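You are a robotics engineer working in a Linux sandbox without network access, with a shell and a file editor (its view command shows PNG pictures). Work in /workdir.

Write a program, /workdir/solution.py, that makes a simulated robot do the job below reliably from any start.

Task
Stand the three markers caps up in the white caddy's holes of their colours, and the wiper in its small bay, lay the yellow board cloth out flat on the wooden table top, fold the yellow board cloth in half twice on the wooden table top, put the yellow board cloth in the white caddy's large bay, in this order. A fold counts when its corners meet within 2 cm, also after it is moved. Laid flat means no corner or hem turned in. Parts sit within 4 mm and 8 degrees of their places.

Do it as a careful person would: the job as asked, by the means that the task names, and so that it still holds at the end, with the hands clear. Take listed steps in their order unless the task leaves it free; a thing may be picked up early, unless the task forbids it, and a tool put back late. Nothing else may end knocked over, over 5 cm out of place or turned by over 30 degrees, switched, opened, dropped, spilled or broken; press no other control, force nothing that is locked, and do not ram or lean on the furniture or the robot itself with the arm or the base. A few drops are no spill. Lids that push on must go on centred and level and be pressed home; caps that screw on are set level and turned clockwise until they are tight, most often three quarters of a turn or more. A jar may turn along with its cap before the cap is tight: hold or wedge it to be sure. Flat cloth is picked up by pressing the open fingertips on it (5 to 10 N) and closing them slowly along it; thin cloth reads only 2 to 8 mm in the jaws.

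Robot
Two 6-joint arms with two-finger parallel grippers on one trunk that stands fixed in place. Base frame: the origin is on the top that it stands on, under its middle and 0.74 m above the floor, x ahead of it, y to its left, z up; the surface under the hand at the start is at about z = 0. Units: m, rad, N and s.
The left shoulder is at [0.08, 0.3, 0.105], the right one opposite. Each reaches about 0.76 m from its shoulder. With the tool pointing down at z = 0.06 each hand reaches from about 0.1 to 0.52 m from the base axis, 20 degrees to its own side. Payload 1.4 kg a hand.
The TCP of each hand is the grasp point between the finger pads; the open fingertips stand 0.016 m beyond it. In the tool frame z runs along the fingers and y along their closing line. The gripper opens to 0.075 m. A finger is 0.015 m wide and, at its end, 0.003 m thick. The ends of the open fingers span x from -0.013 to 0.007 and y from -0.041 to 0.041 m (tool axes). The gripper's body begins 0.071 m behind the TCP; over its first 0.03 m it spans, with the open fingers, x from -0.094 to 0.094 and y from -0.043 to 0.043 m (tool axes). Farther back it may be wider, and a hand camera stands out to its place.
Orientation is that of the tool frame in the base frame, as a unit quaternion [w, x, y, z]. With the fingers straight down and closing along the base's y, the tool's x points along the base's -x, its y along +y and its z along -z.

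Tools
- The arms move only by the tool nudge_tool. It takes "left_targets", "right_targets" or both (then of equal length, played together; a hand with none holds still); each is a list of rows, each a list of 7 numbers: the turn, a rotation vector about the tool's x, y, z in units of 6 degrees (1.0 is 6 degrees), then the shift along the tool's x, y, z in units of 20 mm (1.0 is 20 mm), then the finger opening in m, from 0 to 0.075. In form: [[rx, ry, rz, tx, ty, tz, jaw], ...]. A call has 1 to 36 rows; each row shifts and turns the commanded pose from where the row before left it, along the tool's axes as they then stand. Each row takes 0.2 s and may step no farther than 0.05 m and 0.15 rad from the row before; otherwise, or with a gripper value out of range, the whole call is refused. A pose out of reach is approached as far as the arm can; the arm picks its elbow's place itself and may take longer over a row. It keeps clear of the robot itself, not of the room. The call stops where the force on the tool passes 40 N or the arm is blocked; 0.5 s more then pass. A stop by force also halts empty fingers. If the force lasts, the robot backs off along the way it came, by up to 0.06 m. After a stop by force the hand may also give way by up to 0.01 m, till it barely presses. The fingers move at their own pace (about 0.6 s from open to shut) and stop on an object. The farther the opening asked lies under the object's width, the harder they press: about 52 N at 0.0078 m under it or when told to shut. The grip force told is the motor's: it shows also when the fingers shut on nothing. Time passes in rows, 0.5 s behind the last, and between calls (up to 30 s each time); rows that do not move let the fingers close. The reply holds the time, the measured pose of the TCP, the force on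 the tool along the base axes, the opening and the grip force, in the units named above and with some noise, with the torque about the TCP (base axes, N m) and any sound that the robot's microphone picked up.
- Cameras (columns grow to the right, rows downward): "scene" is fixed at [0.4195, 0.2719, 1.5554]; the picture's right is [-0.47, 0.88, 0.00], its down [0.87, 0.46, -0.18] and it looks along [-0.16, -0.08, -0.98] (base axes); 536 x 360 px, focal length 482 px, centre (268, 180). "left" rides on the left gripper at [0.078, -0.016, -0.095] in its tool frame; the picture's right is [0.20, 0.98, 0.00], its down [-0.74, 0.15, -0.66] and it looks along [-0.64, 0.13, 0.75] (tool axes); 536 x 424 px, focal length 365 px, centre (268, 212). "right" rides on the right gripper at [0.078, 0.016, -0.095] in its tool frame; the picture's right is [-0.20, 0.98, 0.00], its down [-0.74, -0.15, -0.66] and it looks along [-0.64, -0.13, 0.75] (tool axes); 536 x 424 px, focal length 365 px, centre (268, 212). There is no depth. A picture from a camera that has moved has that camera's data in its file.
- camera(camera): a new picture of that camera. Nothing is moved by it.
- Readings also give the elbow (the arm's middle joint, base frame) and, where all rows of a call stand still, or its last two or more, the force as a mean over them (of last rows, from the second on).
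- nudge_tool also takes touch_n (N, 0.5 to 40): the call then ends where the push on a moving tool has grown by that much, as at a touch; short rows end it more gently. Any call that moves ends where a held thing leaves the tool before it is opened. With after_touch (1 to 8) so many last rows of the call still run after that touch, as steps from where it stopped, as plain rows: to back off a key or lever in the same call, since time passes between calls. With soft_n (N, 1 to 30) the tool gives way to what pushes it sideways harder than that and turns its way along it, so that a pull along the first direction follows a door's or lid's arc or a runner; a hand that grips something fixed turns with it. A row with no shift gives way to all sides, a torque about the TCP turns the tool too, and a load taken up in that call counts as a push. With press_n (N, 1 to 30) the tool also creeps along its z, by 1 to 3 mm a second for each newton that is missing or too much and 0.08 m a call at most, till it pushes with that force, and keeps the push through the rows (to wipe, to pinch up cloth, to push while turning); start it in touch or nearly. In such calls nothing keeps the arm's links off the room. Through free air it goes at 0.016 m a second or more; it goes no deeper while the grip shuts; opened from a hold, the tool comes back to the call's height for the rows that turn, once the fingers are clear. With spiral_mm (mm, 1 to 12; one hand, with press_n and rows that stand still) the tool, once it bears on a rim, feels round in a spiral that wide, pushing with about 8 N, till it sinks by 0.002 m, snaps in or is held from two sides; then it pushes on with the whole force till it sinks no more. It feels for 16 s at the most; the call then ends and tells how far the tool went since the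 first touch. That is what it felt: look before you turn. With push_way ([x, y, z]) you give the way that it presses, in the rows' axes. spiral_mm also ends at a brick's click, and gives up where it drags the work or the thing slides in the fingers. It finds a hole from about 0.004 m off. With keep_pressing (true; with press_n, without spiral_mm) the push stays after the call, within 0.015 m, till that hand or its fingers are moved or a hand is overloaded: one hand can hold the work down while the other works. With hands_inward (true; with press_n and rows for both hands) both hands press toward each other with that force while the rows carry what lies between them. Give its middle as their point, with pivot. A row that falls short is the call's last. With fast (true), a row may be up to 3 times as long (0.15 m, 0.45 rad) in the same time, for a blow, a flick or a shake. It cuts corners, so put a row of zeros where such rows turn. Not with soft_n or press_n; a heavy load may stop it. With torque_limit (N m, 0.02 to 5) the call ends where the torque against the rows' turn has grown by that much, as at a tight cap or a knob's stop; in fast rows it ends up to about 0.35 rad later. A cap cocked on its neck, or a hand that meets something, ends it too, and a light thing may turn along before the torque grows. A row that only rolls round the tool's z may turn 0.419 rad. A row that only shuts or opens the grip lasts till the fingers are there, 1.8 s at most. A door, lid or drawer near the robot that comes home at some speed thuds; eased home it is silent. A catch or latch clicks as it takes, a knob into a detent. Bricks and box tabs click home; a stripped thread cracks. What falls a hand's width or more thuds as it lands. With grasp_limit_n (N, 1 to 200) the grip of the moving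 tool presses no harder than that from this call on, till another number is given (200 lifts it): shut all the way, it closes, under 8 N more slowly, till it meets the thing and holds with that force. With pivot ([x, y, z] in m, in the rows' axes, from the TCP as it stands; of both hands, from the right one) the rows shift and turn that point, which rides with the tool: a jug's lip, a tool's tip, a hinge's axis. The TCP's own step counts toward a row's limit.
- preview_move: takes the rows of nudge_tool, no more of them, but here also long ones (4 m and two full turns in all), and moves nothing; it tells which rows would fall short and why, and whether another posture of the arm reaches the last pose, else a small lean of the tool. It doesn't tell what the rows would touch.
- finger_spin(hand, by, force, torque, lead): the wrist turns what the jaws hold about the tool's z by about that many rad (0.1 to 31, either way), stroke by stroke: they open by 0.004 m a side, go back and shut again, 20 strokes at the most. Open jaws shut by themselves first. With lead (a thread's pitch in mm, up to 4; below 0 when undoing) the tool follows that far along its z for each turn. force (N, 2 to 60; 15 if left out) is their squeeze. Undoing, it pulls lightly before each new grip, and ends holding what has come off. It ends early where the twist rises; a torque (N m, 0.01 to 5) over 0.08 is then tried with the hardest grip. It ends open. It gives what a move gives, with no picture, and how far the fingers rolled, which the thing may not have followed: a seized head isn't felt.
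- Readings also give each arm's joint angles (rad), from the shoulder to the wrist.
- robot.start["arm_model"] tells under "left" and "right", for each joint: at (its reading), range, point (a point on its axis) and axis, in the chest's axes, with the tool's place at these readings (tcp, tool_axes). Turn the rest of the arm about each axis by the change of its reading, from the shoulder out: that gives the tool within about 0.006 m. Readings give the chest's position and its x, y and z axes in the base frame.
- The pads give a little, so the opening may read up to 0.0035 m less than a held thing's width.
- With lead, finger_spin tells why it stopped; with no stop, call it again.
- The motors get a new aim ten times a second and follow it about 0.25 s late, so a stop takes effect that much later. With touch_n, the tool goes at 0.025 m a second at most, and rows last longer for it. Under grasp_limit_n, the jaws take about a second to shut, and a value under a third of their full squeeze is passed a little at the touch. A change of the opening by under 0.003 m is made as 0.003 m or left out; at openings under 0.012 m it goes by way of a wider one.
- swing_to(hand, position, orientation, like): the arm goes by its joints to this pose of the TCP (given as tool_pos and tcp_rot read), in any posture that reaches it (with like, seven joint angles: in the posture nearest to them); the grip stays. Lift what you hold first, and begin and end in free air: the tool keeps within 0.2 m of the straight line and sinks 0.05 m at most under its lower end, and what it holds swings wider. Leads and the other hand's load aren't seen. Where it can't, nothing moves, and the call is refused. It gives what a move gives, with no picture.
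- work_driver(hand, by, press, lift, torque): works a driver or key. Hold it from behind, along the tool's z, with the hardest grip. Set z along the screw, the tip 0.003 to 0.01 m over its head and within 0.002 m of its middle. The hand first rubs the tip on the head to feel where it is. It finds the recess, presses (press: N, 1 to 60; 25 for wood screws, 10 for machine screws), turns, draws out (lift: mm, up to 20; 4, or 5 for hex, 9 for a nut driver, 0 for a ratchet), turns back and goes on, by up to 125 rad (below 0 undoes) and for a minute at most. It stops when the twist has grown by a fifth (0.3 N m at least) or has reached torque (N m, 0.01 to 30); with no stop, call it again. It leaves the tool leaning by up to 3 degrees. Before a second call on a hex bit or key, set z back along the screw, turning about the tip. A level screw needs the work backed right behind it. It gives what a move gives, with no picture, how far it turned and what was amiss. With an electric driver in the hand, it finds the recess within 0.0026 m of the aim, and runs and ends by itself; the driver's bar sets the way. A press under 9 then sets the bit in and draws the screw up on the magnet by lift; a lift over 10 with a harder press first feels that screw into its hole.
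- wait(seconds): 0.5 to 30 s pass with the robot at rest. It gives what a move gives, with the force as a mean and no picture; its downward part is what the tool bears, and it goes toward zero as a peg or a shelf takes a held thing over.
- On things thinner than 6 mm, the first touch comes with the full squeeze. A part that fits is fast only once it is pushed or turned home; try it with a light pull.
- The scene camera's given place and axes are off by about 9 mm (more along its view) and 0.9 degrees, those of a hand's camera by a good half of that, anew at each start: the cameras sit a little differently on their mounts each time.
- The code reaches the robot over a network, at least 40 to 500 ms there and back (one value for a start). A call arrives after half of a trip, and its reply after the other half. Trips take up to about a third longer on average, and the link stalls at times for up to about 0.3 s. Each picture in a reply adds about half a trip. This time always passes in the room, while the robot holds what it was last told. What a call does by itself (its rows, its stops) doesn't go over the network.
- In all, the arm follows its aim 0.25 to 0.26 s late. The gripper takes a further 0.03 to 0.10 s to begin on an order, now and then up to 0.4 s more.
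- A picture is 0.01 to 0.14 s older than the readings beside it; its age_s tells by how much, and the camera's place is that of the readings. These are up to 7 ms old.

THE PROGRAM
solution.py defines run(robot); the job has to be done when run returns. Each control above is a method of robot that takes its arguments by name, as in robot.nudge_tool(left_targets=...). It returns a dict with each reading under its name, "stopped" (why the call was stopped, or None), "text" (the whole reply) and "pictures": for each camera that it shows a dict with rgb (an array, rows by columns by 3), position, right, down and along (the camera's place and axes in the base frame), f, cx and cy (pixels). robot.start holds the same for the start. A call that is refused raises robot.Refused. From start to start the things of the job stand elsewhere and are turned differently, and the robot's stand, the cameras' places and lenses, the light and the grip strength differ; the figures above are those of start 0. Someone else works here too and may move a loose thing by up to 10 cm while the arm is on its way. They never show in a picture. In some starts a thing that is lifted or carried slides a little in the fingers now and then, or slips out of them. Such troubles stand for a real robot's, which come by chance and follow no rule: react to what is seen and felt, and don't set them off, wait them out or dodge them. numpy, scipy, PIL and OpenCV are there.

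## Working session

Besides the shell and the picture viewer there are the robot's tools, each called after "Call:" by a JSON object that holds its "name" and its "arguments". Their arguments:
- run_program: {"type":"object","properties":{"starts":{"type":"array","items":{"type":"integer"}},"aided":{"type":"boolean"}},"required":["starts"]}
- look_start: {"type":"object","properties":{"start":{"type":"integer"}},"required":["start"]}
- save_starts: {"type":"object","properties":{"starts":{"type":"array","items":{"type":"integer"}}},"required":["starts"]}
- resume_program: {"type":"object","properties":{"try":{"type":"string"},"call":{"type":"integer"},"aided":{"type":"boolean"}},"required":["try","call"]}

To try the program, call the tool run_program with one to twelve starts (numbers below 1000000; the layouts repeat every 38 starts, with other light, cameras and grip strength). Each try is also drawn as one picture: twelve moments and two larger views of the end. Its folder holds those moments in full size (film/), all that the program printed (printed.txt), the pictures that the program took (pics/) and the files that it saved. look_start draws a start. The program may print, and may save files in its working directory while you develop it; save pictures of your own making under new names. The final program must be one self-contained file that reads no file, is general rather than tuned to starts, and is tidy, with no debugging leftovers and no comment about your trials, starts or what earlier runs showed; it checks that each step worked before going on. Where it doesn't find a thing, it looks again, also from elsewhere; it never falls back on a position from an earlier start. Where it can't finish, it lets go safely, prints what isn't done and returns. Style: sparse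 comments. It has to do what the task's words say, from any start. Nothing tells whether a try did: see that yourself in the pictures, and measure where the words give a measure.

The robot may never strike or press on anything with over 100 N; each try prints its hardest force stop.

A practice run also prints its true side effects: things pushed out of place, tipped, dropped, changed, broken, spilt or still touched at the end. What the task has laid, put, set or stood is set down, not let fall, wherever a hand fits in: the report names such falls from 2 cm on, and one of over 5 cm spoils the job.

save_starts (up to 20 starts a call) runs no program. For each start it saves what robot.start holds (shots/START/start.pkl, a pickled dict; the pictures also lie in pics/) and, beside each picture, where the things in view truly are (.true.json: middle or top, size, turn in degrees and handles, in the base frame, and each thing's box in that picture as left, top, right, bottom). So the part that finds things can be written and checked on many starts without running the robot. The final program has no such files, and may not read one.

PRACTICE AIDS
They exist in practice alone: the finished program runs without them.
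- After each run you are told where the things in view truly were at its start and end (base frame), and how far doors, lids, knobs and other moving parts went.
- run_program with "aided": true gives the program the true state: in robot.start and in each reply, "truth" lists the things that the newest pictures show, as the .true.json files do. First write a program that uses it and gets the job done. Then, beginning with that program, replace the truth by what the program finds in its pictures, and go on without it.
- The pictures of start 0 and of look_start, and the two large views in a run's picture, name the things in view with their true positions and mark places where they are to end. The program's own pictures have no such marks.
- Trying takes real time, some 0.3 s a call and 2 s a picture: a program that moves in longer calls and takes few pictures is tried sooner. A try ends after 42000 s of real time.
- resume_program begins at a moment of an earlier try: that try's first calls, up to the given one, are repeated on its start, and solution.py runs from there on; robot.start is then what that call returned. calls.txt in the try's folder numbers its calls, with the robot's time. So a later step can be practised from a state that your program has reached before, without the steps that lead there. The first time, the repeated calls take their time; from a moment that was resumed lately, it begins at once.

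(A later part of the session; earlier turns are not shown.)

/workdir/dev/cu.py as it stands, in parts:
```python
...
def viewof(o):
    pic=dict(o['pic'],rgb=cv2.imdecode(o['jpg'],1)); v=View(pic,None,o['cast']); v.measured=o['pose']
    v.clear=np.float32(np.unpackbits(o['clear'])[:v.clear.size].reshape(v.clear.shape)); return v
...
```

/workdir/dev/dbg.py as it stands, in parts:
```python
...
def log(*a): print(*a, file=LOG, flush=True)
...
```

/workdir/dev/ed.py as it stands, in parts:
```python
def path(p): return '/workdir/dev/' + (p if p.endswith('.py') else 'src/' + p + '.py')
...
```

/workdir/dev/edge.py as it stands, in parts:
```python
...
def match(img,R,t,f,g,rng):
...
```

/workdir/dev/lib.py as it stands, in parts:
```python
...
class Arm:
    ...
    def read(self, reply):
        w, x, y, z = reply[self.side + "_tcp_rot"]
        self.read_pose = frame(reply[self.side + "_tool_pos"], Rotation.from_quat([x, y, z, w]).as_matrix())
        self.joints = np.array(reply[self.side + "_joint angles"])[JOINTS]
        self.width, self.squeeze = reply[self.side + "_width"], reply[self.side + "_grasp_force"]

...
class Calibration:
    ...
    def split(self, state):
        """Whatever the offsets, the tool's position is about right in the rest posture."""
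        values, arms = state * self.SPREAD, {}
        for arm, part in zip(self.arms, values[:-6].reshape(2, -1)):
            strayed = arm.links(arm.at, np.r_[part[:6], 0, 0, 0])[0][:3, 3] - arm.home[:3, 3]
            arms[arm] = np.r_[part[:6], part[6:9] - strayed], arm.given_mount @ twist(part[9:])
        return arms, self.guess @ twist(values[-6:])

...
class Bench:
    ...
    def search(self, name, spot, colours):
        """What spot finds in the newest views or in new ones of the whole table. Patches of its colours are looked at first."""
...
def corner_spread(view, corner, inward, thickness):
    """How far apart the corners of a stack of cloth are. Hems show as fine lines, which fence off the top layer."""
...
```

```bash
cd /workdir; cat > dev/t108.py <<'E'
import re,sys,glob,pickle,numpy as np
def load(batches):
  R=[]
  for f in sorted(sum((glob.glob(f'/workdir/runs/{b}_start*/log.txt') for b in batches),[])):
    H={'l':[],'r':[]}; C=None; k={'l':0,'r':0}
    for l in open(f):
        if l.startswith('=='): k={'l':0,'r':0}
        if re.match(r'\d+ t',l):
            for m in re.finditer(r' ([lr])(\d+) \[ *(\S+) +(\S+) +(\S+?) *\] w(\S+) g(\S+) f(\S+) roll(\S+)',l):
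                H[m[1]].append(dict(n=int(l.split()[0]),rows=int(m[2]),p=np.array(list(map(float,m.groups()[2:5]))),w=float(m[6]),f=float(m[8]),roll=float(m[9]),press='press_n' in l))
        m=re.search(r'TRUTH hover (\[\[.*)',l)
        if m: C=np.array(eval(m[1])[0],float)
        if l.startswith('SCOOP'):
            s=eval(l[6:]); s['run']=f[14:26]; h=H[s['arm']]; k[s['arm']]+=1; s['try']=k[s['arm']]
            if s['kind'] not in('quick','spread','fold_once') or s['lean']<12 or C is None: continue
            i=len(h)-2
            while h[i]['press']: i-=1
            hov,g,p,c=h[i-1],h[i],h[i+1],h[-2]; j=int(np.argmin(np.linalg.norm(C[:,:2]-p['p'][:2],axis=1)))
            s.update(key=s['arm']+('f' if s['io']<0 else 'n'),x=p['p'][0],y=p['p'][1],zg=g['p'][2]-p['p'][2],fg=g['f'],fp=p['f'],fc=c['f'],px=(p['p']-g['p'])[0],py=(p['p']-g['p'])[1],dx=(c['p']-p['p'])[0],dy=(c['p']-p['p'])[1],dz=(c['p']-p['p'])[2],
                     droll=c['roll']-p['roll'],weak=j%2,cz=C[j,2],ncl=len(h)-2-i-1,mx=(g['p']-hov['p'])[0],reach=np.hypot(p['p'][0]-80,p['p'][1]-(300 if s['arm']=='l' else -300)))
            R.append(s)
  return R
def table(S,keys,q=6):
    for key in keys:
        v=np.array([s[key] for s in S],float); e=np.unique(np.percentile(v,np.linspace(0,100,q+1))); 
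        if len(set(v))<=q: e=np.r_[sorted(set(v)),1e3]
        else: e[-1]+=1e-6
        print('  ',key.ljust(9),' | '.join('%.1f: %2d%% %d'%(a,100*np.mean([not s['held'] for s in T]),len(T)) for a,b in zip(e,e[1:]) for T in [[s for s,x in zip(S,v) if a<=x<b]] if T))
if __name__=='__main__':
  R=load(sys.argv[1:])
  for key in('rf','lf'):
    S=[s for s in R if s['key']==key and s['tilt']<7.5]; print(key,len(S))
    table(S,'try x y reach lean true_gap true_tilt z zg fg fp fc px py dx dy dz droll weak cz ncl mx'.split())
E
python3 dev/t108.py 094 093; python3 dev/t108.py 092 087 084 | head -24
```

```text
rf 598
   try       1.0: 46% 442 | 2.0: 72% 120 | 3.0: 72% 36
   x         131.4: 51% 100 | 404.8: 57% 99 | 446.2: 59% 100 | 466.6: 63% 99 | 474.3: 51% 95 | 481.8: 37% 105
   y         -71.9: 62% 99 | -18.8: 58% 99 | -5.8: 51% 101 | 8.1: 47% 99 | 26.0: 52% 100 | 51.3: 47% 100
   reach     378.7: 54% 100 | 441.3: 60% 99 | 476.2: 63% 100 | 492.5: 51% 99 | 507.5: 43% 100 | 527.7: 47% 100
   lean      16.0: 51% 66 | 17.0: 58% 214 | 21.0: 54% 85 | 25.0: 43% 129 | 33.0: 54% 104
   true_gap  -2.4: 42% 92 | 6.3: 34% 103 | 7.3: 46% 95 | 8.0: 63% 109 | 8.7: 62% 95 | 9.8: 68% 104
   true_tilt 1.1: 57% 89 | 3.0: 61% 109 | 3.4: 50% 92 | 3.7: 48% 102 | 4.9: 50% 106 | 6.4: 51% 100
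   z         -3.2: 42% 97 | -1.0: 60% 89 | -0.4: 56% 90 | 0.1: 46% 115 | 0.6: 44% 98 | 1.5: 67% 109
   zg        -15.5: 41% 89 | 0.1: 48% 72 | 0.2: 54% 131 | 0.4: 47% 100 | 0.6: 50% 104 | 2.0: 74% 102
   fg        -3.0: 54% 84 | 1.0: 54% 102 | 2.0: 64% 106 | 3.0: 37% 96 | 4.0: 53% 210
   fp        -2.0: 72% 92 | 3.0: 50% 73 | 4.0: 47% 185 | 5.0: 52% 134 | 6.0: 49% 114
   fc        -1.0: 64% 67 | 5.0: 48% 75 | 6.0: 53% 277 | 7.0: 50% 179
   px        -19.9: 68% 85 | -0.5: 40% 105 | -0.3: 53% 78 | -0.1: 38% 88 | 0.0: 55% 140 | 0.2: 62% 102
   py        -11.5: 62% 99 | -0.2: 57% 77 | 0.0: 47% 120 | 0.1: 46% 99 | 0.3: 48% 100 | 0.8: 59% 103
   dx        -6.6: 46% 96 | -0.4: 47% 103 | 0.4: 46% 100 | 1.0: 60% 95 | 2.0: 57% 103 | 3.2: 61% 101
   dy        -3.5: 64% 99 | 0.8: 63% 100 | 1.4: 63% 100 | 1.9: 54% 93 | 2.6: 31% 104 | 4.1: 43% 102
   dz        -35.6: 83% 95 | -0.9: 59% 102 | -0.4: 50% 93 | -0.1: 56% 99 | 0.2: 56% 100 | 0.5: 16% 109
   droll     -4.4: 56% 88 | -1.0: 55% 95 | -0.7: 56% 114 | -0.4: 51% 98 | -0.2: 42% 75 | 0.0: 53% 128
   weak      0.0: 54% 320 | 1.0: 52% 278
   cz        -40.0: 66% 24 | 1.0: 54% 360 | 2.0: 54% 105 | 5.0: 44% 109
   ncl       1.0: 53% 596 | 2.0: 50% 2
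   mx        -27.4: 45% 99 | -4.3: 45% 101 | -0.3: 55% 94 | 2.0: 60% 102 | 4.4: 60% 102 | 7.4: 51% 100
lf 397
   try       1.0: 19% 345 | 2.0: 39% 46 | 3.0: 66% 6
   x         415.7: 25% 66 | 444.4: 16% 65 | 455.7: 21% 66 | 464.4: 19% 66 | 471.8: 22% 66 | 477.7: 29% 68
   y         143.8: 20% 67 | 202.8: 20% 65 | 227.3: 24% 66 | 240.9: 25% 66 | 252.5: 15% 66 | 270.6: 29% 67
   reach     336.8: 21% 66 | 371.2: 25% 66 | 381.2: 16% 66 | 391.4: 16% 66 | 397.7: 27% 66 | 405.8: 28% 67
   lean      16.0: 23% 242 | 17.0: 20% 154 | 24.0:  0% 1
   true_gap  3.7: 14% 61 | 6.4: 22% 72 | 6.9: 26% 63 | 7.4: 26% 61 | 7.8: 17% 73 | 8.4: 28% 67
   true_tilt 1.9: 31% 64 | 3.3: 27% 62 | 3.5: 20% 65 | 3.7: 14% 74 | 4.4: 16% 66 | 5.9: 27% 66
   z         -2.0: 29% 58 | -0.3: 28% 71 | 0.4: 18% 64 | 1.1: 16% 61 | 1.4: 24% 66 | 1.8: 19% 77
   zg        -0.3: 16% 31 | 0.0: 19% 92 | 0.1: 17% 41 | 0.1: 30% 62 | 0.2: 29% 85 | 0.3: 18% 86
   fg        0.0: 22% 40 | 3.0: 24% 50 | 4.0: 24% 102 | 5.0: 23% 101 | 6.0: 19% 104
   fp        2.0:  0% 2 | 4.0: 21% 70 | 5.0: 23% 159 | 6.0: 22% 166
   fc        4.0: 42% 7 | 5.0: 25% 28 | 6.0: 28% 153 | 7.0: 21% 142 | 8.0: 10% 59 | 9.0: 12% 8
   px        -0.8: 10% 47 | -0.1: 15% 73 | 0.0: 29% 142 | 0.1: 30% 36 | 0.1: 21% 99
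   py        -1.3: 17% 56 | -0.2: 24% 73 | -0.1: 33% 6 | 0.0: 27% 91 | 0.1: 18% 95 | 0.2: 22% 76
   dx        -5.6:  7% 65 | -1.9: 11% 61 | -0.9: 19% 71 | 0.0: 28% 64 | 0.9: 26% 69 | 1.9: 41% 67
   dy        -4.6: 30% 66 | -0.9: 24% 61 | -0.6: 23% 69 | -0.3: 23% 68 | 0.0: 22% 63 | 0.3: 12% 70
   dz        -1.6: 26% 61 | -0.2: 25% 59 | 0.1: 22% 74 | 0.3: 22% 67 | 0.4: 33% 68 | 0.9:  5% 68
   droll     -1.4:  8% 59 | -0.3: 17% 62 | 0.0: 16% 72 | 0.2: 25% 72 | 0.4: 38% 60 | 0.8: 29% 72
   weak      0.0: 14% 184 | 1.0: 29% 213
   cz        1.0: 24% 261 | 3.0: 22% 59 | 6.0: 15% 77
   ncl       1.0: 22% 396 | 2.0: 100% 1
   mx        -28.3: 10% 67 | -9.3: 12% 66 | -4.6: 18% 65 | -2.3: 30% 63 | -0.7: 36% 68 | 2.0: 27% 68
rf 500
   try       1.0: 36% 314 | 2.0: 48% 113 | 3.0: 56% 55 | 4.0: 44% 18
   x         322.3: 37% 83 | 407.6: 40% 84 | 429.7: 54% 83 | 447.8: 40% 83 | 466.2: 37% 82 | 479.9: 38% 85
   y         -49.1: 42% 83 | -3.9: 40% 82 | 9.2: 50% 83 | 16.3: 48% 85 | 25.4: 36% 83 | 35.4: 32% 84
   reach     397.5: 40% 84 | 450.0: 43% 83 | 471.1: 42% 83 | 486.6: 53% 83 | 504.6: 42% 83 | 517.1: 28% 84
   lean      16.0: 34% 44 | 17.0: 45% 256 | 21.0: 47% 95 | 25.0: 30% 105
   true_gap  -1.4: 23% 80 | 8.0: 38% 71 | 9.0: 33% 92 | 9.9: 42% 88 | 10.6: 48% 84 | 11.5: 62% 85
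   true_tilt -1.4: 58% 79 | 1.9: 55% 77 | 2.3: 43% 81 | 2.5: 38% 86 | 2.7: 26% 87 | 3.0: 31% 90
   z         -2.7: 37% 80 | -0.9: 40% 74 | -0.5: 42% 77 | -0.1: 38% 95 | 0.4: 44% 90 | 1.3: 45% 84
   zg        -12.2: 33% 80 | 0.1: 33% 69 | 0.3: 38% 95 | 0.6: 34% 86 | 1.5: 47% 85 | 4.3: 60% 85
   fg        -2.0: 42% 82 | 1.0: 52% 117 | 2.0: 43% 80 | 3.0: 29% 72 | 4.0: 37% 149
   fp        -1.0: 62% 82 | 3.0: 47% 42 | 4.0: 37% 116 | 5.0: 39% 117 | 6.0: 32% 143
   fc        1.0: 41% 34 | 5.0: 43% 65 | 6.0: 39% 191 | 7.0: 41% 119 | 8.0: 46% 91
   px        -15.0: 45% 64 | -0.5: 30% 95 | -0.2: 38% 54 | -0.1: 36% 108 | 0.1: 41% 90 | 0.4: 59% 89
   py        -10.7: 56% 72 | -0.3: 46% 93 | -0.1: 36% 82 | 0.1: 39% 81 | 0.3: 29% 88 | 0.7: 42% 84
   dx        -7.2: 45% 83 | -1.4: 44% 79 | -0.2: 46% 77 | 0.3: 35% 92 | 0.9: 38% 84 | 1.7: 40% 85
   dy        -1.8: 65% 83 | 0.9: 45% 84 | 1.6: 41% 81 | 2.1: 35% 85 | 2.9: 32% 83 | 4.1: 29% 84
   dz        -43.2: 62% 66 | -0.5: 54% 84 | -0.2: 46% 99 | 0.1: 48% 80 | 0.3: 40% 85 | 0.6:  2% 86
   droll     -3.4: 42% 83 | -0.9: 40% 83 | -0.6: 46% 58 | -0.4: 45% 106 | -0.1: 42% 54 | 0.0: 35% 116
   weak      0.0: 48% 290 | 1.0: 32% 210
   cz        -81.0: 57% 7 | 1.0: 44% 312 | 2.0: 40% 85 | 5.0: 31% 96
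   ncl       1.0: 41% 500
   mx        -23.9: 22% 83 | -0.9: 32% 79 | 2.0: 35% 85 | 3.7: 51% 83 | 5.7: 54% 84 | 7.9: 51% 86
lf 386
```

```bash
cd /workdir; ls -t dev/*.py | head -40 | tr '\n' ' '; echo; grep -l corner_spread dev/*.py | tr '\n' ' '; echo; grep -h "SPREAD" runs/093_start*/log.txt | grep -v fold_once | awk '{print $2,$6,$8}' | sort -k2 -n | tr '\n' ';'
```

```text
dev/t108.py dev/t107.py dev/lib.py dev/exp_s12.py dev/t106.py dev/t105.py dev/e7.py dev/exp_s11.py dev/e6.py dev/t104.py dev/exp_s10.py dev/var_pinch.py dev/t103.py dev/t102.py dev/t101.py dev/t100.py dev/t99.py dev/t98.py dev/t97.py dev/t96.py dev/t95.py dev/t94.py dev/rp8.py dev/rp7.py dev/rp6.py dev/rp5.py dev/rp4.py dev/rp2.py dev/rp3.py dev/rp.py dev/solution_088.py dev/dbg.py dev/e5.py dev/unused.py dev/t93.py dev/e4.py dev/t92.py dev/t91.py dev/t90.py dev/t89.py 
dev/e4.py dev/e5.py dev/hooks.py dev/lib.py dev/mock.py dev/pl2.py dev/pl3.py dev/solution_088.py dev/t93.py 
fold_again 7.7 13.9;stow 7.9 10.0;stow 8.0 10.0;stow 8.3 16.4;fold_again 9.7 11.0;stow 10.7 16.4;stow 11.5 11.4;fold_again 11.7 14.5;fold_again 12.2 12.7;fold_again 12.2 15.2;stow 12.2 16.2;fold_again 12.8 11.7;stow 12.9 11.4;fold_again 14.0 13.0;fold_again 14.2 15.2;fold_again 14.4 13.9;stow 14.4 16.2;fold_again 15.0 14.6;fold_again 15.3 13.0;fold_again 15.4 14.1;stow 15.7 13.1;stow 16.5 13.9;fold_again 16.6 12.7;fold_again 16.8 13.1;fold_again 17.2 12.8;fold_again 18.6 16.7;fold_again 18.9 17.9;stow 19.9 12.3;fold_again 31.2 23.3;fold_again 33.7 17.7;fold_again 35.3 24.8;stow 37.5 12.6;fold_again 40.4 23.9;fold_again 41.3 26.1;stow 53.5 20.2;
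```

```bash
cd /workdir; cat dev/pl3.py; echo ------; cat dev/t93.py; ls -la dev/*.pkl
```

```text
import sys; sys.path.insert(0,'/workdir/dev'); from pl2 import *
I=[r for r in pickle.load(open(sys.argv[1],'rb')) if r['elev']>=48]
P=[dict(),dict(U=(-20,0,20)),dict(U=(-20,0,20),K=2.5,O=3),dict(U=(-15,0,15),K=2.5,O=3,W=24),dict(U=(-20,0,20),K=2.2,O=3,G=5)]
for r in sorted(I,key=lambda r:(r['tag'],dist(r))):
    V=view_of(r); o=[corner_spread(V,r['point'],ways(r),H=0.003 if r['tag']=='fold_once' else .007,**p)*1000 for p in P]
    d=DBG; fing=(~d['clear'][40:115,40:115]).mean()
    print(r['tag'][:6],r['run'][9:],r['n'],'true %2d'%(dist(r)*1000),'|',*['%2d'%x for x in o],'F' if fing>.02 else '',end=' ; ' if (I.index(r) if 0 else 0) else '\n')
------
import sys; sys.path.insert(0,'dev'); from cu import *
import time; t=time.time()
E=[1000*corner_spread(viewof(o),o['point'],o['inward'],0.0035*(1 if o['tag']=='fold_once' else 2)) for o in D]; print((time.time()-t)/len(D))
print('FA',*['%s:%.0f/%.0f'%(name(o),e,o['true']) for o,e in zip(D,E) if e<15 and o['true']>19.5])
print('FR',*['%s:%.0f/%.0f'%(name(o),e,o['true']) for o,e in zip(D,E) if e>=15 and o['true']<14])
print(np.round(np.array(FEELING)[:,:2]*1000,1).tolist())
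-rw-r--r-- 1 agent agent       762 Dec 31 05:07 dev/cal3.pkl
-rw-r--r-- 1 agent agent  99871311 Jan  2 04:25 dev/closeups.pkl
-rw-r--r-- 1 agent agent  88745006 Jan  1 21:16 dev/cu_075.pkl
-rw-r--r-- 1 agent agent      8573 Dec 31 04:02 dev/poses.pkl
-rw-r--r-- 1 agent agent      7765 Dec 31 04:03 dev/poses2.pkl
-rw-r--r-- 1 agent agent 103760817 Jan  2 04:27 dev/rects.pkl
-rw-r--r-- 1 agent agent    556614 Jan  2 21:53 dev/scoops.pkl
-rw-r--r-- 1 agent agent    104184 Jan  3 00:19 dev/trials.pkl
```

```bash
cd /workdir; cat dev/cu.py; cat > dev/t109.py <<'E'
import sys; sys.path.insert(0,'dev'); from cu import *
E=[1000*corner_spread(viewof(o),o['point'],o['inward'],0.0035*(1 if o['tag']=='fold_once' else 2)) for o in D]
for tag in ('fold_once','fold_again','stow'):
    print(tag,*['%.0f/%.0f%s'%(e,o['true'],'*' if o['true']>20 else '') for e,o in sorted([(min(e,99),o) for o,e in zip(D,E) if o['tag']==tag],key=lambda x:x[0]) if e>10])
E
python3 dev/t109.py
```

```text
import sys; sys.path.insert(0,'dev'); from show import *
D=pickle.load(open('dev/closeups.pkl','rb'))
def name(o): return o['run'][1:3]+o['run'][-4:].replace('t','')+'/%d'%o['n']
BY={name(o):o for o in D}
def viewof(o):
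    pic=dict(o['pic'],rgb=cv2.imdecode(o['jpg'],1)); v=View(pic,None,o['cast']); v.measured=o['pose']
    v.clear=np.float32(np.unpackbits(o['clear'])[:v.clear.size].reshape(v.clear.shape)); return v
def rect(o,lo=-0.03,hi=0.062):
    v=viewof(o); corner,inward=o['point'],o['inward']
    steps=np.arange(lo,hi,0.0005)
    cells=corner+steps[:,None,None]*(rot(rad(45)*UP)@inward)+steps[:,None]*(rot(rad(-45)*UP)@inward)
    return v,cells,v.camera.project(cells)
def panel(o,s=2):
    v,cells,px=rect(o); clear=sample(v.clear,px)>0.99
    cloth=ndimage.binary_opening(clear&(sample(v.likeness('yellow'),px)>0.5))
    g=sample(v.log[...,:2].mean(2),px); st=line_strength(g); lv=np.percentile(st[cloth],25)
    rgb=sample(v.picture['rgb'],px).astype(float); rgb=np.clip(rgb*min(2,210/np.percentile(rgb,98)),0,255).astype(np.uint8)
    a=np.clip((g-np.median(g[cloth]))*500+128,0,255).astype(np.uint8)
    b=np.clip(st/lv*40,0,255).astype(np.uint8); B=np.dstack([b,b,b]); B[st>2.6*lv,2]=0
    im=cv2.resize(np.hstack([rgb,np.dstack([a]*3),B]),None,fx=s,fy=s,interpolation=cv2.INTER_CUBIC)
    cv2.putText(im,'%s %.0f/%.0f'%(name(o),o['est'],o['true']),(4,14),0,0.5,(255,255,255),1); return im
if __name__=='__main__':
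    tile([panel(BY[k],float(sys.argv[1])) for k in sys.argv[2:]],width=1660)
fold_once 10/8 10/12 10/10 10/6 11/9 11/11 11/9 11/9 11/8 11/6 11/11 11/8 11/10 11/4 11/11 11/8 11/13 11/8 11/10 12/10 12/13 12/27* 12/3 12/15 12/15 13/5 13/12 13/16 13/14 14/13 14/11 14/11 14/11 14/10 14/2 14/16 15/18 15/16 15/14 15/10 15/15 15/15 16/11 17/12 17/14 18/13 18/24* 19/11 19/20 19/18 19/19 20/21* 21/16 21/26* 22/20 22/5 25/15 25/33* 26/53* 28/13 28/13 29/20* 30/14 30/47* 31/47* 32/21* 34/35* 34/36* 34/54* 39/34* 40/50* 42/16 42/9 44/58* 44/18 47/50* 49/37* 58/18
fold_again 10/14 10/14 10/9 10/19 11/14 11/11 11/26* 11/15 12/10 12/17 12/12 12/12 12/45* 12/9 12/17 12/26* 13/13 15/16 15/33* 15/34* 16/16 17/19 17/23* 17/47* 17/18 18/20* 18/20 18/16 18/17 18/24* 18/18 18/20 19/23* 19/17 20/16 20/20 20/19 21/22* 21/22* 22/29* 22/18 22/29* 23/24* 23/28* 23/22* 23/23* 24/23* 24/23* 25/25* 25/23* 26/26* 26/27* 28/26* 29/26* 29/27* 29/31* 30/21* 30/27* 32/22* 32/25* 33/22* 34/31* 40/26* 42/22* 46/31* 49/36* 53/31*
stow 10/45* 10/9 11/15 11/9 11/9 11/9 11/9 11/11 12/11 12/15 12/15 13/14 13/15 14/14 14/20 15/14 15/15 15/14 16/20 18/15 20/19 21/14 24/24* 51/37*
```

```bash
cd /workdir; cat > dev/t110.py <<'E'
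import re,sys,glob,numpy as np
for run in sys.argv[1:]:
    L=open(f'/workdir/runs/{run}/log.txt').read().splitlines(); print(run); sc=''
    for i,l in enumerate(L):
        m=re.search(r'TRUTH measured (\[\[.*)',l)
        if m: C=np.array(eval(m[1])[0],float)
        if l.startswith('SCOOP'):
            s=eval(l[6:]); sc+=s['arm']+('f' if s['io']<0 else 'n')+('%.1f '%s['w'] if s['held'] else 'X ')
        m=re.match(r'  quad (\S+) (\[\[.*\]\]) (\[.*?\]) dents (\[.*?\]) blunts (\[.*?\]) \[(.*)\]',l)
        if m:
            if float(m[1])>.92:
                c=C-C.mean(0); o=[int(np.argmax(c[:,0]*x+c[:,1]*y)) for x,y in ((-1,1),(-1,-1),(1,-1),(1,1))]
                ln,d,b=map(eval,m.group(3,4,5)); sk=list(map(int,m[6].split())); Q=np.array(eval(m[2]))
                why=''.join(['L%d'%k for k in range(4) if abs(ln[k]-292)>=12]+['d%d'%k for k in range(4) if d[k]>=11]+['b%d'%k for k in range(4) if b[k]>=10.5]+['s']*(max(sk)>=4)+['x']*int(Q[:,0].min()<=166 or Q[:,0].max()>509))
                nxt=next((x.split()[1] for x in L[i:] if x.startswith('==')),'end')
                print('  ',sc[-44:].ljust(44),m[1],'own',o[0],'z',str(C[o,2].astype(int).tolist()).ljust(16),str(ln).replace(',',''),str(d).replace(',','').ljust(13),str(b).replace(',','').ljust(13),max(sk),why.ljust(10),nxt)
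            sc=''
E
python3 dev/t110.py 093_start170 093_start177 093_start173 093_start174 093_start169 093_start176
```

```text
093_start170
   lf0.7 rf1.9                                  0.97 own 3 z [1, 1, 10, 1]    [280 288 292 291] [5 4 6 13]    [17 1 5 5]    4 L0d3b0s    smooth
                                                0.99 own 3 z [1, 1, 9, 1]     [290 290 293 298] [2 3 6 3]     [2 3 4 6]     1            fold_once
   lf1.9 rf1.9                                  0.99 own 2 z [1, 19, 1, 1]    [288 274 292 299] [16 7 6 3]    [3 20 2 4]    6 L1d0b1s    smooth
                                                0.99 own 2 z [1, 19, 1, 1]    [293 270 293 295] [18 6 6 4]    [5 16 3 2]    5 L1d0b1s    spread
   lf1.9 rf1.9                                  0.99 own 2 z [1, 17, 1, 1]    [290 267 293 292] [22 4 7 3]    [5 18 1 9]    6 L1d0b1s    smooth
                                                0.98 own 2 z [1, 17, 1, 1]    [296 266 292 291] [23 4 6 6]    [3 15 2 12]   6 L1d0b1b3s  spread
   lf1.5 rfX rf1.9                              0.99 own 1 z [20, 13, 1, 1]   [274 278 295 293] [5 4 8 18]    [16 12 7 4]   5 L0L1d3b0b1s smooth
                                                0.99 own 1 z [21, 14, 1, 1]   [274 279 292 294] [5 4 9 18]    [16 11 9 4]   6 L0L1d3b0b1s spread
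   lf1.9 rf1.9                                  0.97 own 2 z [1, 15, 1, 1]    [288 270 292 292] [11 6 6 4]    [3 10 4 3]    5 L1d0s      smooth
                                                0.98 own 2 z [1, 16, 1, 1]    [292 266 291 294] [14 7 5 3]    [1 11 4 4]    5 L1d0b1s    spread
   lfX rf1.9 lfX                                0.97 own 2 z [1, 16, 7, 2]    [292 269 279 291] [16 8 8 3]    [2 13 4 3]    5 L1L2d0b1s  smooth
                                                0.97 own 2 z [1, 17, 6, 2]    [292 272 284 293] [16 9 10 3]   [4 13 2 3]    5 L1d0b1s    spread
   lfX rf1.9 lf1.9                              0.98 own 1 z [1, 2, 1, 1]     [284 284 295 294] [4 5 9 5]     [9 1 13 6]    3 b2x        smooth
                                                0.98 own 1 z [1, 3, 1, 1]     [292 283 293 294] [3 5 9 3]     [6 1 12 6]    3 b2x        fold_once
   ln1.9 rnX                                    0.98 own 1 z [1, 6, 1, 1]     [287 281 293 290] [5 4 9 4]     [7 3 12 5]    4 b2sx       spread
   lfX rf1.9 lf1.9                              0.99 own 2 z [1, 17, 1, 11]   [284 271 293 295] [16 7 4 3]    [4 16 2 7]    6 L1d0b1s    smooth
                                                0.99 own 2 z [1, 18, 1, 11]   [294 273 292 296] [16 5 4 3]    [2 14 4 5]    5 L1d0b1s    spread
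   lf1.5 rf1.9                                  0.98 own 1 z [2, 4, 1, 1]     [289 279 294 294] [4 4 10 2]    [6 9 14 5]    2 L1b2       fold_once
   ln1.9 rnX                                    1.00 own 1 z [1, 2, 1, 1]     [290 284 297 290] [6 3 9 3]     [5 2 9 1]     2            smooth
                                                0.99 own 1 z [1, 5, 1, 1]     [292 286 293 291] [2 4 8 4]     [6 3 13 2]    2 b2         fold_once
093_start177
   lf2.1 rf1.6                                  0.98 own 3 z [18, 1, 1, 3]    [282 289 293 279] [12 2 3 8]    [12 1 8 1]    3 L3d0b0     smooth
                                                0.97 own 3 z [18, 1, 1, 3]    [283 294 290 280] [11 4 5 10]   [14 1 7 3]    4 L3d0b0s    spread
   lf1.8 rf1.8                                  0.98 own 0 z [4, 14, 8, 1]    [284 273 292 286] [15 6 9 4]    [0 13 8 11]   5 L1d0b1b3s  smooth
                                                0.98 own 0 z [2, 15, 9, 1]    [287 274 291 285] [15 6 10 2]   [1 12 6 12]   5 L1d0b1b3s  spread
   lf1.8 rf1.6                                  0.97 own 3 z [19, 1, 1, 1]    [283 283 297 281] [10 4 8 3]    [14 3 14 3]   3 b0b2       smooth
                                                0.97 own 3 z [19, 1, 1, 1]    [283 283 292 279] [12 4 9 9]    [14 2 14 2]   5 L3d0b0b2s  spread
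   lf1.6 rfX rfX                                0.98 own 3 z [19, 1, 1, 9]    [286 287 288 282] [12 4 7 9]    [15 2 8 5]    4 d0b0s      smooth
                                                0.98 own 3 z [19, 1, 1, 9]    [285 287 288 282] [12 4 6 10]   [15 2 9 5]    5 d0b0s      spread
   lf1.8 rf1.8                                  0.99 own 0 z [2, 8, 9, 1]     [290 287 290 289] [6 5 8 4]     [3 13 7 9]    1 b1         smooth
                                                0.99 own 0 z [1, 8, 9, 1]     [294 286 288 287] [6 5 9 3]     [3 15 7 8]    1 b1         spread
   lf1.8 rfX rfX                                0.97 own 0 z [1, 8, 7, 1]     [292 285 289 280] [6 3 13 2]    [1 14 6 12]   2 L3d2b1b3   smooth
                                                0.99 own 0 z [1, 10, 7, 1]    [294 283 289 288] [5 3 10 3]    [5 12 7 10]   1 b1         fold_once
   lnX rn1.3                                    0.98 own 0 z [1, 12, 8, 1]    [291 282 293 285] [5 5 11 3]    [1 12 5 12]   1 d2b1b3     smooth
                                                0.98 own 0 z [1, 12, 8, 1]    [292 287 292 291] [5 5 8 2]     [0 12 5 9]    0 b1         fold_once
   lnX rn1.8                                    0.98 own 0 z [2, 14, 8, 1]    [290 279 292 288] [5 2 9 3]     [1 8 4 10]    1 L1         smooth
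                                                0.99 own 0 z [1, 15, 8, 1]    [295 282 292 288] [6 4 9 3]     [1 12 6 11]   1 b1b3       fold_once
   lnX rn1.8                                    0.98 own 0 z [1, 15, 7, 1]    [289 280 294 284] [7 3 11 2]    [4 9 5 10]    2 L1d2x      spread
   lf1.8 rfX rf2.1                              0.96 own 3 z [11, 6, 1, 1]    [274 281 290 294] [5 3 4 9]     [13 6 7 2]    4 L0b0s      smooth
                                                0.98 own 3 z [11, 1, 1, 1]    [286 290 294 292] [4 5 4 7]     [13 3 7 2]    2 b0         fold_once
   lf1.6 rf0.5                                  0.95 own 2 z [3, 3, 1, 1]     [263 291 297 299] [9 9 6 5]     [6 14 2 9]    6 L0b1s      smooth
                                                0.97 own 2 z [1, 1, 1, 1]     [270 288 295 296] [2 8 6 5]     [3 19 3 10]   4 L0b1s      spread
   lf1.8 rfX rfX                                0.96 own 2 z [1, 1, 1, 1]     [277 281 290 289] [4 8 7 6]     [4 11 5 14]   2 L0b1b3     smooth
                                                0.98 own 2 z [1, 1, 1, 1]     [291 280 292 292] [7 5 6 6]     [3 15 3 16]   1 L1b1b3     spread
   lf1.8 rfX rfX                                0.97 own 2 z [1, 1, 6, 1]     [288 277 278 299] [8 4 8 10]    [5 15 5 16]   3 L1L2b1b3   smooth
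                                                0.98 own 2 z [1, 1, 6, 1]     [292 286 288 293] [6 5 6 5]     [5 14 2 19]   1 b1b3       spread
   lf1.8 rfX rfX                                0.98 own 2 z [1, 1, 4, 1]     [293 280 291 289] [8 4 6 5]     [3 15 3 16]   1 L1b1b3     smooth
                                                0.97 own 2 z [1, 1, 3, 1]     [286 280 279 296] [8 7 6 10]    [5 16 1 18]   3 L1L2b1b3   spread
   lf1.8 rfX rfX                                0.98 own 2 z [1, 1, 1, 1]     [293 279 283 295] [8 4 6 6]     [6 14 2 13]   3 L1b1b3     smooth
                                                0.98 own 2 z [1, 1, 1, 1]     [293 282 293 293] [8 4 5 5]     [4 17 4 13]   1 b1b3       spread
   lf1.8 rfX rfX                                0.98 own 2 z [1, 1, 5, 1]     [292 280 280 295] [9 4 7 10]    [2 14 3 17]   3 L1L2b1b3   smooth
                                                0.99 own 2 z [1, 1, 4, 1]     [292 284 287 298] [8 5 6 5]     [1 16 3 15]   1 b1b3       spread
   lf1.8 rf1.8                                  0.98 own 3 z [8, 9, 11, 8]    [290 286 292 292] [6 5 6 5]     [14 7 6 2]    1 b0         smooth
                                                0.97 own 3 z [8, 3, 11, 8]    [293 286 290 292] [6 5 5 5]     [15 4 7 2]    2 b0         spread
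   lf1.6 rf1.3                                  0.97 own 2 z [1, 1, 1, 1]     [273 284 292 297] [5 5 4 6]     [6 8 2 12]    4 L0b3s      smooth
                                                0.99 own 2 z [1, 1, 1, 1]     [287 289 295 296] [3 4 6 5]     [3 6 1 13]    1 b3x        spread
093_start173
   lfX rf1.7 lf0.8                              0.98 own 3 z [9, 1, 1, 1]     [285 285 297 286] [8 6 3 4]     [10 4 2 3]    1            fold_once
   lf1.7 rfX rf0.6                              0.98 own 0 z [1, 11, 1, 10]   [290 274 287 294] [9 5 7 6]     [1 10 1 1]    2 L1         smooth
                                                0.97 own 0 z [2, 11, 1, 10]   [290 270 284 294] [12 7 6 6]    [2 11 1 3]    4 L1d0b1s    spread
   lfX rfX lfX rfX                              0.95 own 0 z [1, 11, 1, 12]   [295 232 285 292] [39 5 6 6]    [3 4 5 3]     12 L1d0s      spread
                                                0.98 own 0 z [1, 11, 1, 12]   [290 272 286 290] [11 7 8 5]    [3 11 2 3]    4 L1d0b1s    smooth
                                                0.98 own 0 z [1, 11, 1, 12]   [295 275 289 291] [10 4 6 3]    [3 11 3 3]    3 L1b1       spread
   lfX rfX lfX rfX                              0.94 own 0 z [1, 11, 1, 6]    [298 226 285 289] [42 4 6 6]    [3 4 9 4]     14 L1d0s      spread
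                                                0.98 own 0 z [1, 11, 1, 6]    [296 276 286 287] [12 3 6 5]    [2 11 8 2]    3 L1d0b1     smooth
                                                0.98 own 0 z [1, 11, 1, 6]    [296 275 291 290] [12 3 5 2]    [2 12 4 4]    2 L1d0b1     spread
   lf1.7 rf1.4                                  0.97 own 3 z [11, 1, 13, 6]   [285 290 291 292] [7 4 5 6]     [6 6 7 2]     2            fold_once
   ln1.7 lf1.7                                  0.95 own 1 z [1, 27, 1, 1]    [274 257 290 289] [16 7 10 5]   [3 5 4 5]     7 L0L1d0sx   spread
   lf1.7 rfX rf2.0                              0.97 own 2 z [6, 15, 1, 11]   [286 283 294 291] [6 3 5 5]     [4 8 1 2]     2            fold_once
093_start174
   lfX rf1.5 lf0.6                              0.97 own 3 z [1, 1, 1, 1]     [272 285 289 286] [7 5 6 9]     [12 9 4 0]    3 L0b0       smooth
                                                0.99 own 3 z [1, 1, 1, 1]     [292 291 291 292] [5 2 8 4]     [4 2 6 2]     1            fold_once
   ln1.9 rnX                                    0.98 own 3 z [1, 1, 2, 1]     [286 292 294 287] [3 4 6 2]     [7 4 5 2]     2            smooth
                                                0.99 own 3 z [1, 1, 1, 1]     [291 293 290 290] [4 3 7 3]     [8 3 6 1]     1 x          spread
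   lf1.5 rf1.5                                  0.98 own 2 z [6, 5, 3, 8]     [283 292 295 291] [3 2 4 3]     [5 4 2 2]     2            fold_once
   lfX rf0.9 lf1.5                              0.98 own 2 z [9, 1, 2, 12]    [288 292 293 291] [6 2 5 3]     [1 2 3 3]     1            fold_once
   ln1.5 rn2.5                                  0.96 own 3 z [2, 16, 11, 1]   [279 275 285 291] [4 7 10 4]    [4 8 7 3]     3 L0L1       smooth
                                                0.97 own 3 z [1, 5, 12, 1]    [292 287 285 293] [6 3 9 4]     [2 5 8 3]     3            fold_once
093_start169
   lf1.6 lf1.6                                  0.97 own 1 z [12, 1, 1, 5]    [270 275 297 291] [5 4 12 10]   [8 11 3 6]    5 L0L1d2b1sx spread
   lf1.6 rfX rf1.6                              0.98 own 2 z [1, 1, 1, 5]     [289 289 290 287] [5 4 7 3]     [6 2 2 4]     0            fold_once
   ln1.6 rn1.6                                  0.98 own 1 z [11, 1, 1, 3]    [284 288 295 295] [5 2 7 4]     [3 4 8 3]     2            fold_once
   lf1.6 rfX rf1.6                              0.99 own 3 z [3, 1, 1, 5]     [289 286 292 294] [3 3 10 3]    [5 4 2 2]     1            fold_once
093_start176
   lf1.4 rfX rf1.4                              0.98 own 3 z [14, 1, 1, 1]    [289 288 291 281] [6 2 7 6]     [10 5 5 5]    1            fold_once
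   lf1.8 rfX rfX                                0.93 own 3 z [14, 1, 2, 3]    [279 267 287 287] [10 14 5 12]  [12 8 1 5]    6 L0L1d1d3b0sx spread
   lf1.8 rfX rf0.7                              0.98 own 0 z [6, 1, 6, 5]     [285 290 291 290] [6 2 6 6]     [2 1 4 6]     0            fold_once
   lf1.8 rf0.7                                  0.97 own 0 z [1, 3, 10, 5]    [287 285 286 291] [5 6 9 7]     [3 1 2 5]     1            fold_once
```

```bash
cd /workdir; cat > dev/t111.py <<'E'
import re,sys,glob,numpy as np
out=[]
for f in sorted(sum((glob.glob(f'/workdir/runs/{b}_start*/log.txt') for b in sys.argv[1:]),[])):
    L=open(f).read().splitlines()
    for i,l in enumerate(L):
        m=re.search(r'TRUTH measured (\[\[.*)',l)
        if m: C=np.array(eval(m[1])[0],float)
        m=re.match(r'  quad (\S+) (\[\[.*\]\]) (\[.*?\]) dents (\[.*?\]) blunts (\[.*?\]) \[(.*)\]',l)
        if m and float(m[1])>.94:
            c=C-C.mean(0); o=[int(np.argmax(c[:,0]*x+c[:,1]*y)) for x,y in ((-1,1),(-1,-1),(1,-1),(1,1))]
            nxt=next((x.split() for x in L[i:] if x.startswith('==')),None)
            if nxt: out.append((int(nxt[3]),f[14:26],nxt[1],o[0],C[o,2].astype(int).tolist(),eval(m[5]),eval(m[4])))
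for o in sorted(o for o in out if max(o[4])>=15)[:16]: print(o)
Z=np.array([o[4] for o in out]); B=np.array([o[5] for o in out]); W=np.array([[(o[3]+k)%2 for k in range(4)] for o in out])
print(len(out))
for a,b in ((0,6),(6,8),(8,10),(10,12),(12,15),(15,20),(20,40)):
    m=(B>=a)&(B<b); print('blunt',a,b,'n',m.sum(),'weak %.2f'%W[m].mean(),'near %.2f'%(m[:,:2].sum()/m.sum()),'z hist',np.histogram(Z[m],[-99,4,8,11,14,17,22,99])[0])
E
python3 dev/t111.py 092 093 094; cat dev/exp_r1.py; grep -n "def restore" -A22 dev/dbg.py; grep -n "def variant" -A8 dev/dbg.py; grep -n "def T\b\|def T(" -A8 dev/dbg.py; grep -n "def guarded" -A16 dev/dbg.py
```

```text
(221, '094_start172', 'quick', 1, [12, 24, 1, 1], [6, 16, 4, 1], [12, 16, 6, 6])
(224, '092_start155', 'spread', 3, [22, 3, 3, 1], [9, 1, 7, 3], [5, 3, 7, 6])
(238, '093_start171', 'spread', 3, [20, 2, 1, 1], [8, 7, 2, 5], [5, 6, 7, 48])
(264, '093_start171', 'spread', 3, [19, 1, 1, 9], [5, 5, 1, 4], [5, 9, 2, 49])
(279, '092_start165', 'spread', 3, [6, 16, 5, 5], [6, 1, 4, 2], [9, 5, 9, 3])
(290, '092_start156', 'spread', 3, [16, 1, 1, 1], [13, 2, 3, 2], [7, 3, 7, 7])
(335, '092_start155', 'spread', 2, [7, 21, 1, 1], [2, 2, 2, 3], [8, 12, 8, 4])
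(340, '092_start159', 'spread', 2, [20, 1, 1, 1], [8, 9, 1, 6], [8, 4, 9, 7])
(343, '092_start156', 'spread', 2, [2, 21, 2, 1], [5, 3, 7, 0], [10, 6, 5, 6])
(344, '093_start166', 'smooth', 3, [10, 15, 5, 10], [10, 3, 2, 3], [10, 3, 5, 4])
(354, '093_start167', 'spread', 1, [17, 1, 1, 6], [15, 0, 3, 2], [6, 3, 3, 7])
(365, '093_start170', 'smooth', 2, [1, 19, 1, 1], [3, 20, 2, 4], [16, 7, 6, 3])
(366, '092_start155', 'spread', 2, [6, 21, 1, 1], [4, 18, 8, 4], [17, 19, 6, 8])
(369, '092_start156', 'spread', 3, [15, 2, 1, 1], [9, 5, 2, 3], [6, 4, 7, 5])
(379, '093_start167', 'smooth', 1, [15, 1, 1, 7], [14, 0, 5, 7], [6, 3, 4, 8])
(384, '092_start161', 'spread', 3, [23, 1, -1, 1], [11, 5, 1, 4], [6, 5, 11, 6])
488
blunt 0 6 n 1202 weak 0.34 near 0.45 z hist [807 241  93  30  11  18   2]
blunt 6 8 n 251 weak 0.55 near 0.56 z hist [149  53  22  19   3   4   1]
blunt 8 10 n 167 weak 0.71 near 0.50 z hist [104  11  21  11  11   6   3]
blunt 10 12 n 96 weak 0.91 near 0.65 z hist [37  7 12 13 11 13  3]
blunt 12 15 n 144 weak 0.98 near 0.64 z hist [63  6 38 13 11 13  0]
blunt 15 20 n 82 weak 0.94 near 0.68 z hist [37  6 12  7  3 14  3]
blunt 20 40 n 10 weak 0.90 near 0.80 z hist [5 1 1 0 0 1 2]
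PEEK = False
def experiment(robot):
    global SHOVEL_DEPTH
    V = dict(run='075_start102', call=315, folds=2, passes=3, force=None, stow='corner', depth=24); V.update(variant()); STOW[0] = V['stow']; SHOVEL_DEPTH = V['depth'] / 1000
    cloth, args = resume(robot, V['run'], V['call']); cloth.folds = V['folds']; cloth.looks = [args[0].corners.mean(0)]
    if V['force'] == 'stow': Cloth.is_packet = lambda s, q: (s.corners_meet(s.right, q, 2, .02), True)[1]
    if V['force'] == 'undo': Cloth.is_packet = lambda s, q: False
    else: Cloth.spread = lambda *a: 1 / 0
    for k in range(V['passes']):
        try:
            if cloth.advance(): say('DONE'); break
            C = corners(cloth.bench); say('did', LAST[0], COUNT['call'])
        except Setback as e: say('setback', e); cloth.setbacks += 1; cloth.set_down()
def outer(robot):
    try: experiment(robot)
    finally: print(*OUT, sep='\n')
run = guarded(outer)
64:def restore(robot, run, name='state.pkl'):
65-    S = pickle.load(open(f'/workdir/runs/{run}/{name}', 'rb')); now = robot.start
66-    first = pickle.load(open(f'/workdir/runs/{run}/start.pkl', 'rb')); pickle.dump(first, open('start.pkl', 'wb'))
67-    class Old: start = first
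68-    bench = Bench(Old); bench.body.robot = robot
69-    for a in (bench.left, bench.right): vars(a).update(S['arms'][a.side]); a.offsets = np.r_[a.offsets, 0, 0, 0][:9]
70-    bench.casts, bench.caddy, bench.hole_colours, bench.body.posts = S['casts'], S['caddy'], S['colours'], S['posts']
71-    bench.body.call('wait', seconds=0.5); COUNT['call'] = S['call']; COUNT['call'] += 1
72-    return bench
73:def restore3(robot):
74-    bench = restore(robot, '011_start3'); c = pickle.load(open('/workdir/dev/cal3.pkl', 'rb'))
75-    for a, (o, m) in zip((bench.left, bench.right), c): a.offsets, a.mount = np.r_[o, 0, 0, 0], m
76-    bench.caddy = c[2]; bench.body.posts = [at_height(p, 0.139) for p in apply(c[2], HOLES)]
77-    bench.casts['right'] = pickle.load(open('/workdir/runs/013_start3/views.pkl', 'rb'))[0]['cast']
78-    return bench
79-def T(bench, tag=''):
80-    t = [t for t in bench.body.truth or [] if 'cloth' in t['name']]
81-    log('  TRUTH', tag, t and [(np.array(t[0]['own_corners']) * 1000).astype(int).tolist(), t[0]['lies_open'], t[0]['top_z']])
82-
83-def S(bench, tag=''):
84-    v = bench.look(); T(bench, tag); return v
85-def desc(c):
86-    return None if c is None else ((c.tip * 1000).astype(int)[:2], 'in', int(np.degrees(bearing(c.inward))), c.is_square)
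87-def again(robot, run, name='state.pkl'):
88-    return restore(robot, run, name)
89-def variant():
90-    import fcntl
91-    with open('/workdir/dev/queue.txt', 'r+') as f:
92-        fcntl.flock(f, fcntl.LOCK_EX); lines = f.read().splitlines(); f.seek(0); f.truncate(); f.write('\n'.join(lines[1:]))
93-    log('VARIANT', lines[0], time.strftime('%H:%M:%S')); return eval('dict(%s)' % lines[0])
89:def variant():
90-    import fcntl
91-    with open('/workdir/dev/queue.txt', 'r+') as f:
92-        fcntl.flock(f, fcntl.LOCK_EX); lines = f.read().splitlines(); f.seek(0); f.truncate(); f.write('\n'.join(lines[1:]))
93-    log('VARIANT', lines[0], time.strftime('%H:%M:%S')); return eval('dict(%s)' % lines[0])
79:def T(bench, tag=''):
80-    t = [t for t in bench.body.truth or [] if 'cloth' in t['name']]
81-    log('  TRUTH', tag, t and [(np.array(t[0]['own_corners']) * 1000).astype(int).tolist(), t[0]['lies_open'], t[0]['top_z']])
82-
83-def S(bench, tag=''):
84-    v = bench.look(); T(bench, tag); return v
85-def desc(c):
86-    return None if c is None else ((c.tip * 1000).astype(int)[:2], 'in', int(np.degrees(bearing(c.inward))), c.is_square)
87-def again(robot, run, name='state.pkl'):
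58:def guarded(f):
59-    def run(robot):
60-        try: f(robot)
61-        except Exception: print(traceback.format_exc()[-900:]); log(traceback.format_exc())
62-        pickle.dump([v for k, v in enumerate(VIEWS) if k < 330 or k > len(VIEWS) - 60 or v['n'] in KEEP], open('views.pkl', 'wb'))
63-    return run
64-def restore(robot, run, name='state.pkl'):
65-    S = pickle.load(open(f'/workdir/runs/{run}/{name}', 'rb')); now = robot.start
66-    first = pickle.load(open(f'/workdir/runs/{run}/start.pkl', 'rb')); pickle.dump(first, open('start.pkl', 'wb'))
67-    class Old: start = first
68-    bench = Bench(Old); bench.body.robot = robot
69-    for a in (bench.left, bench.right): vars(a).update(S['arms'][a.side]); a.offsets = np.r_[a.offsets, 0, 0, 0][:9]
70-    bench.casts, bench.caddy, bench.hole_colours, bench.body.posts = S['casts'], S['caddy'], S['colours'], S['posts']
71-    bench.body.call('wait', seconds=0.5); COUNT['call'] = S['call']; COUNT['call'] += 1
72-    return bench
73-def restore3(robot):
74-    bench = restore(robot, '011_start3'); c = pickle.load(open('/workdir/dev/cal3.pkl', 'rb'))
```

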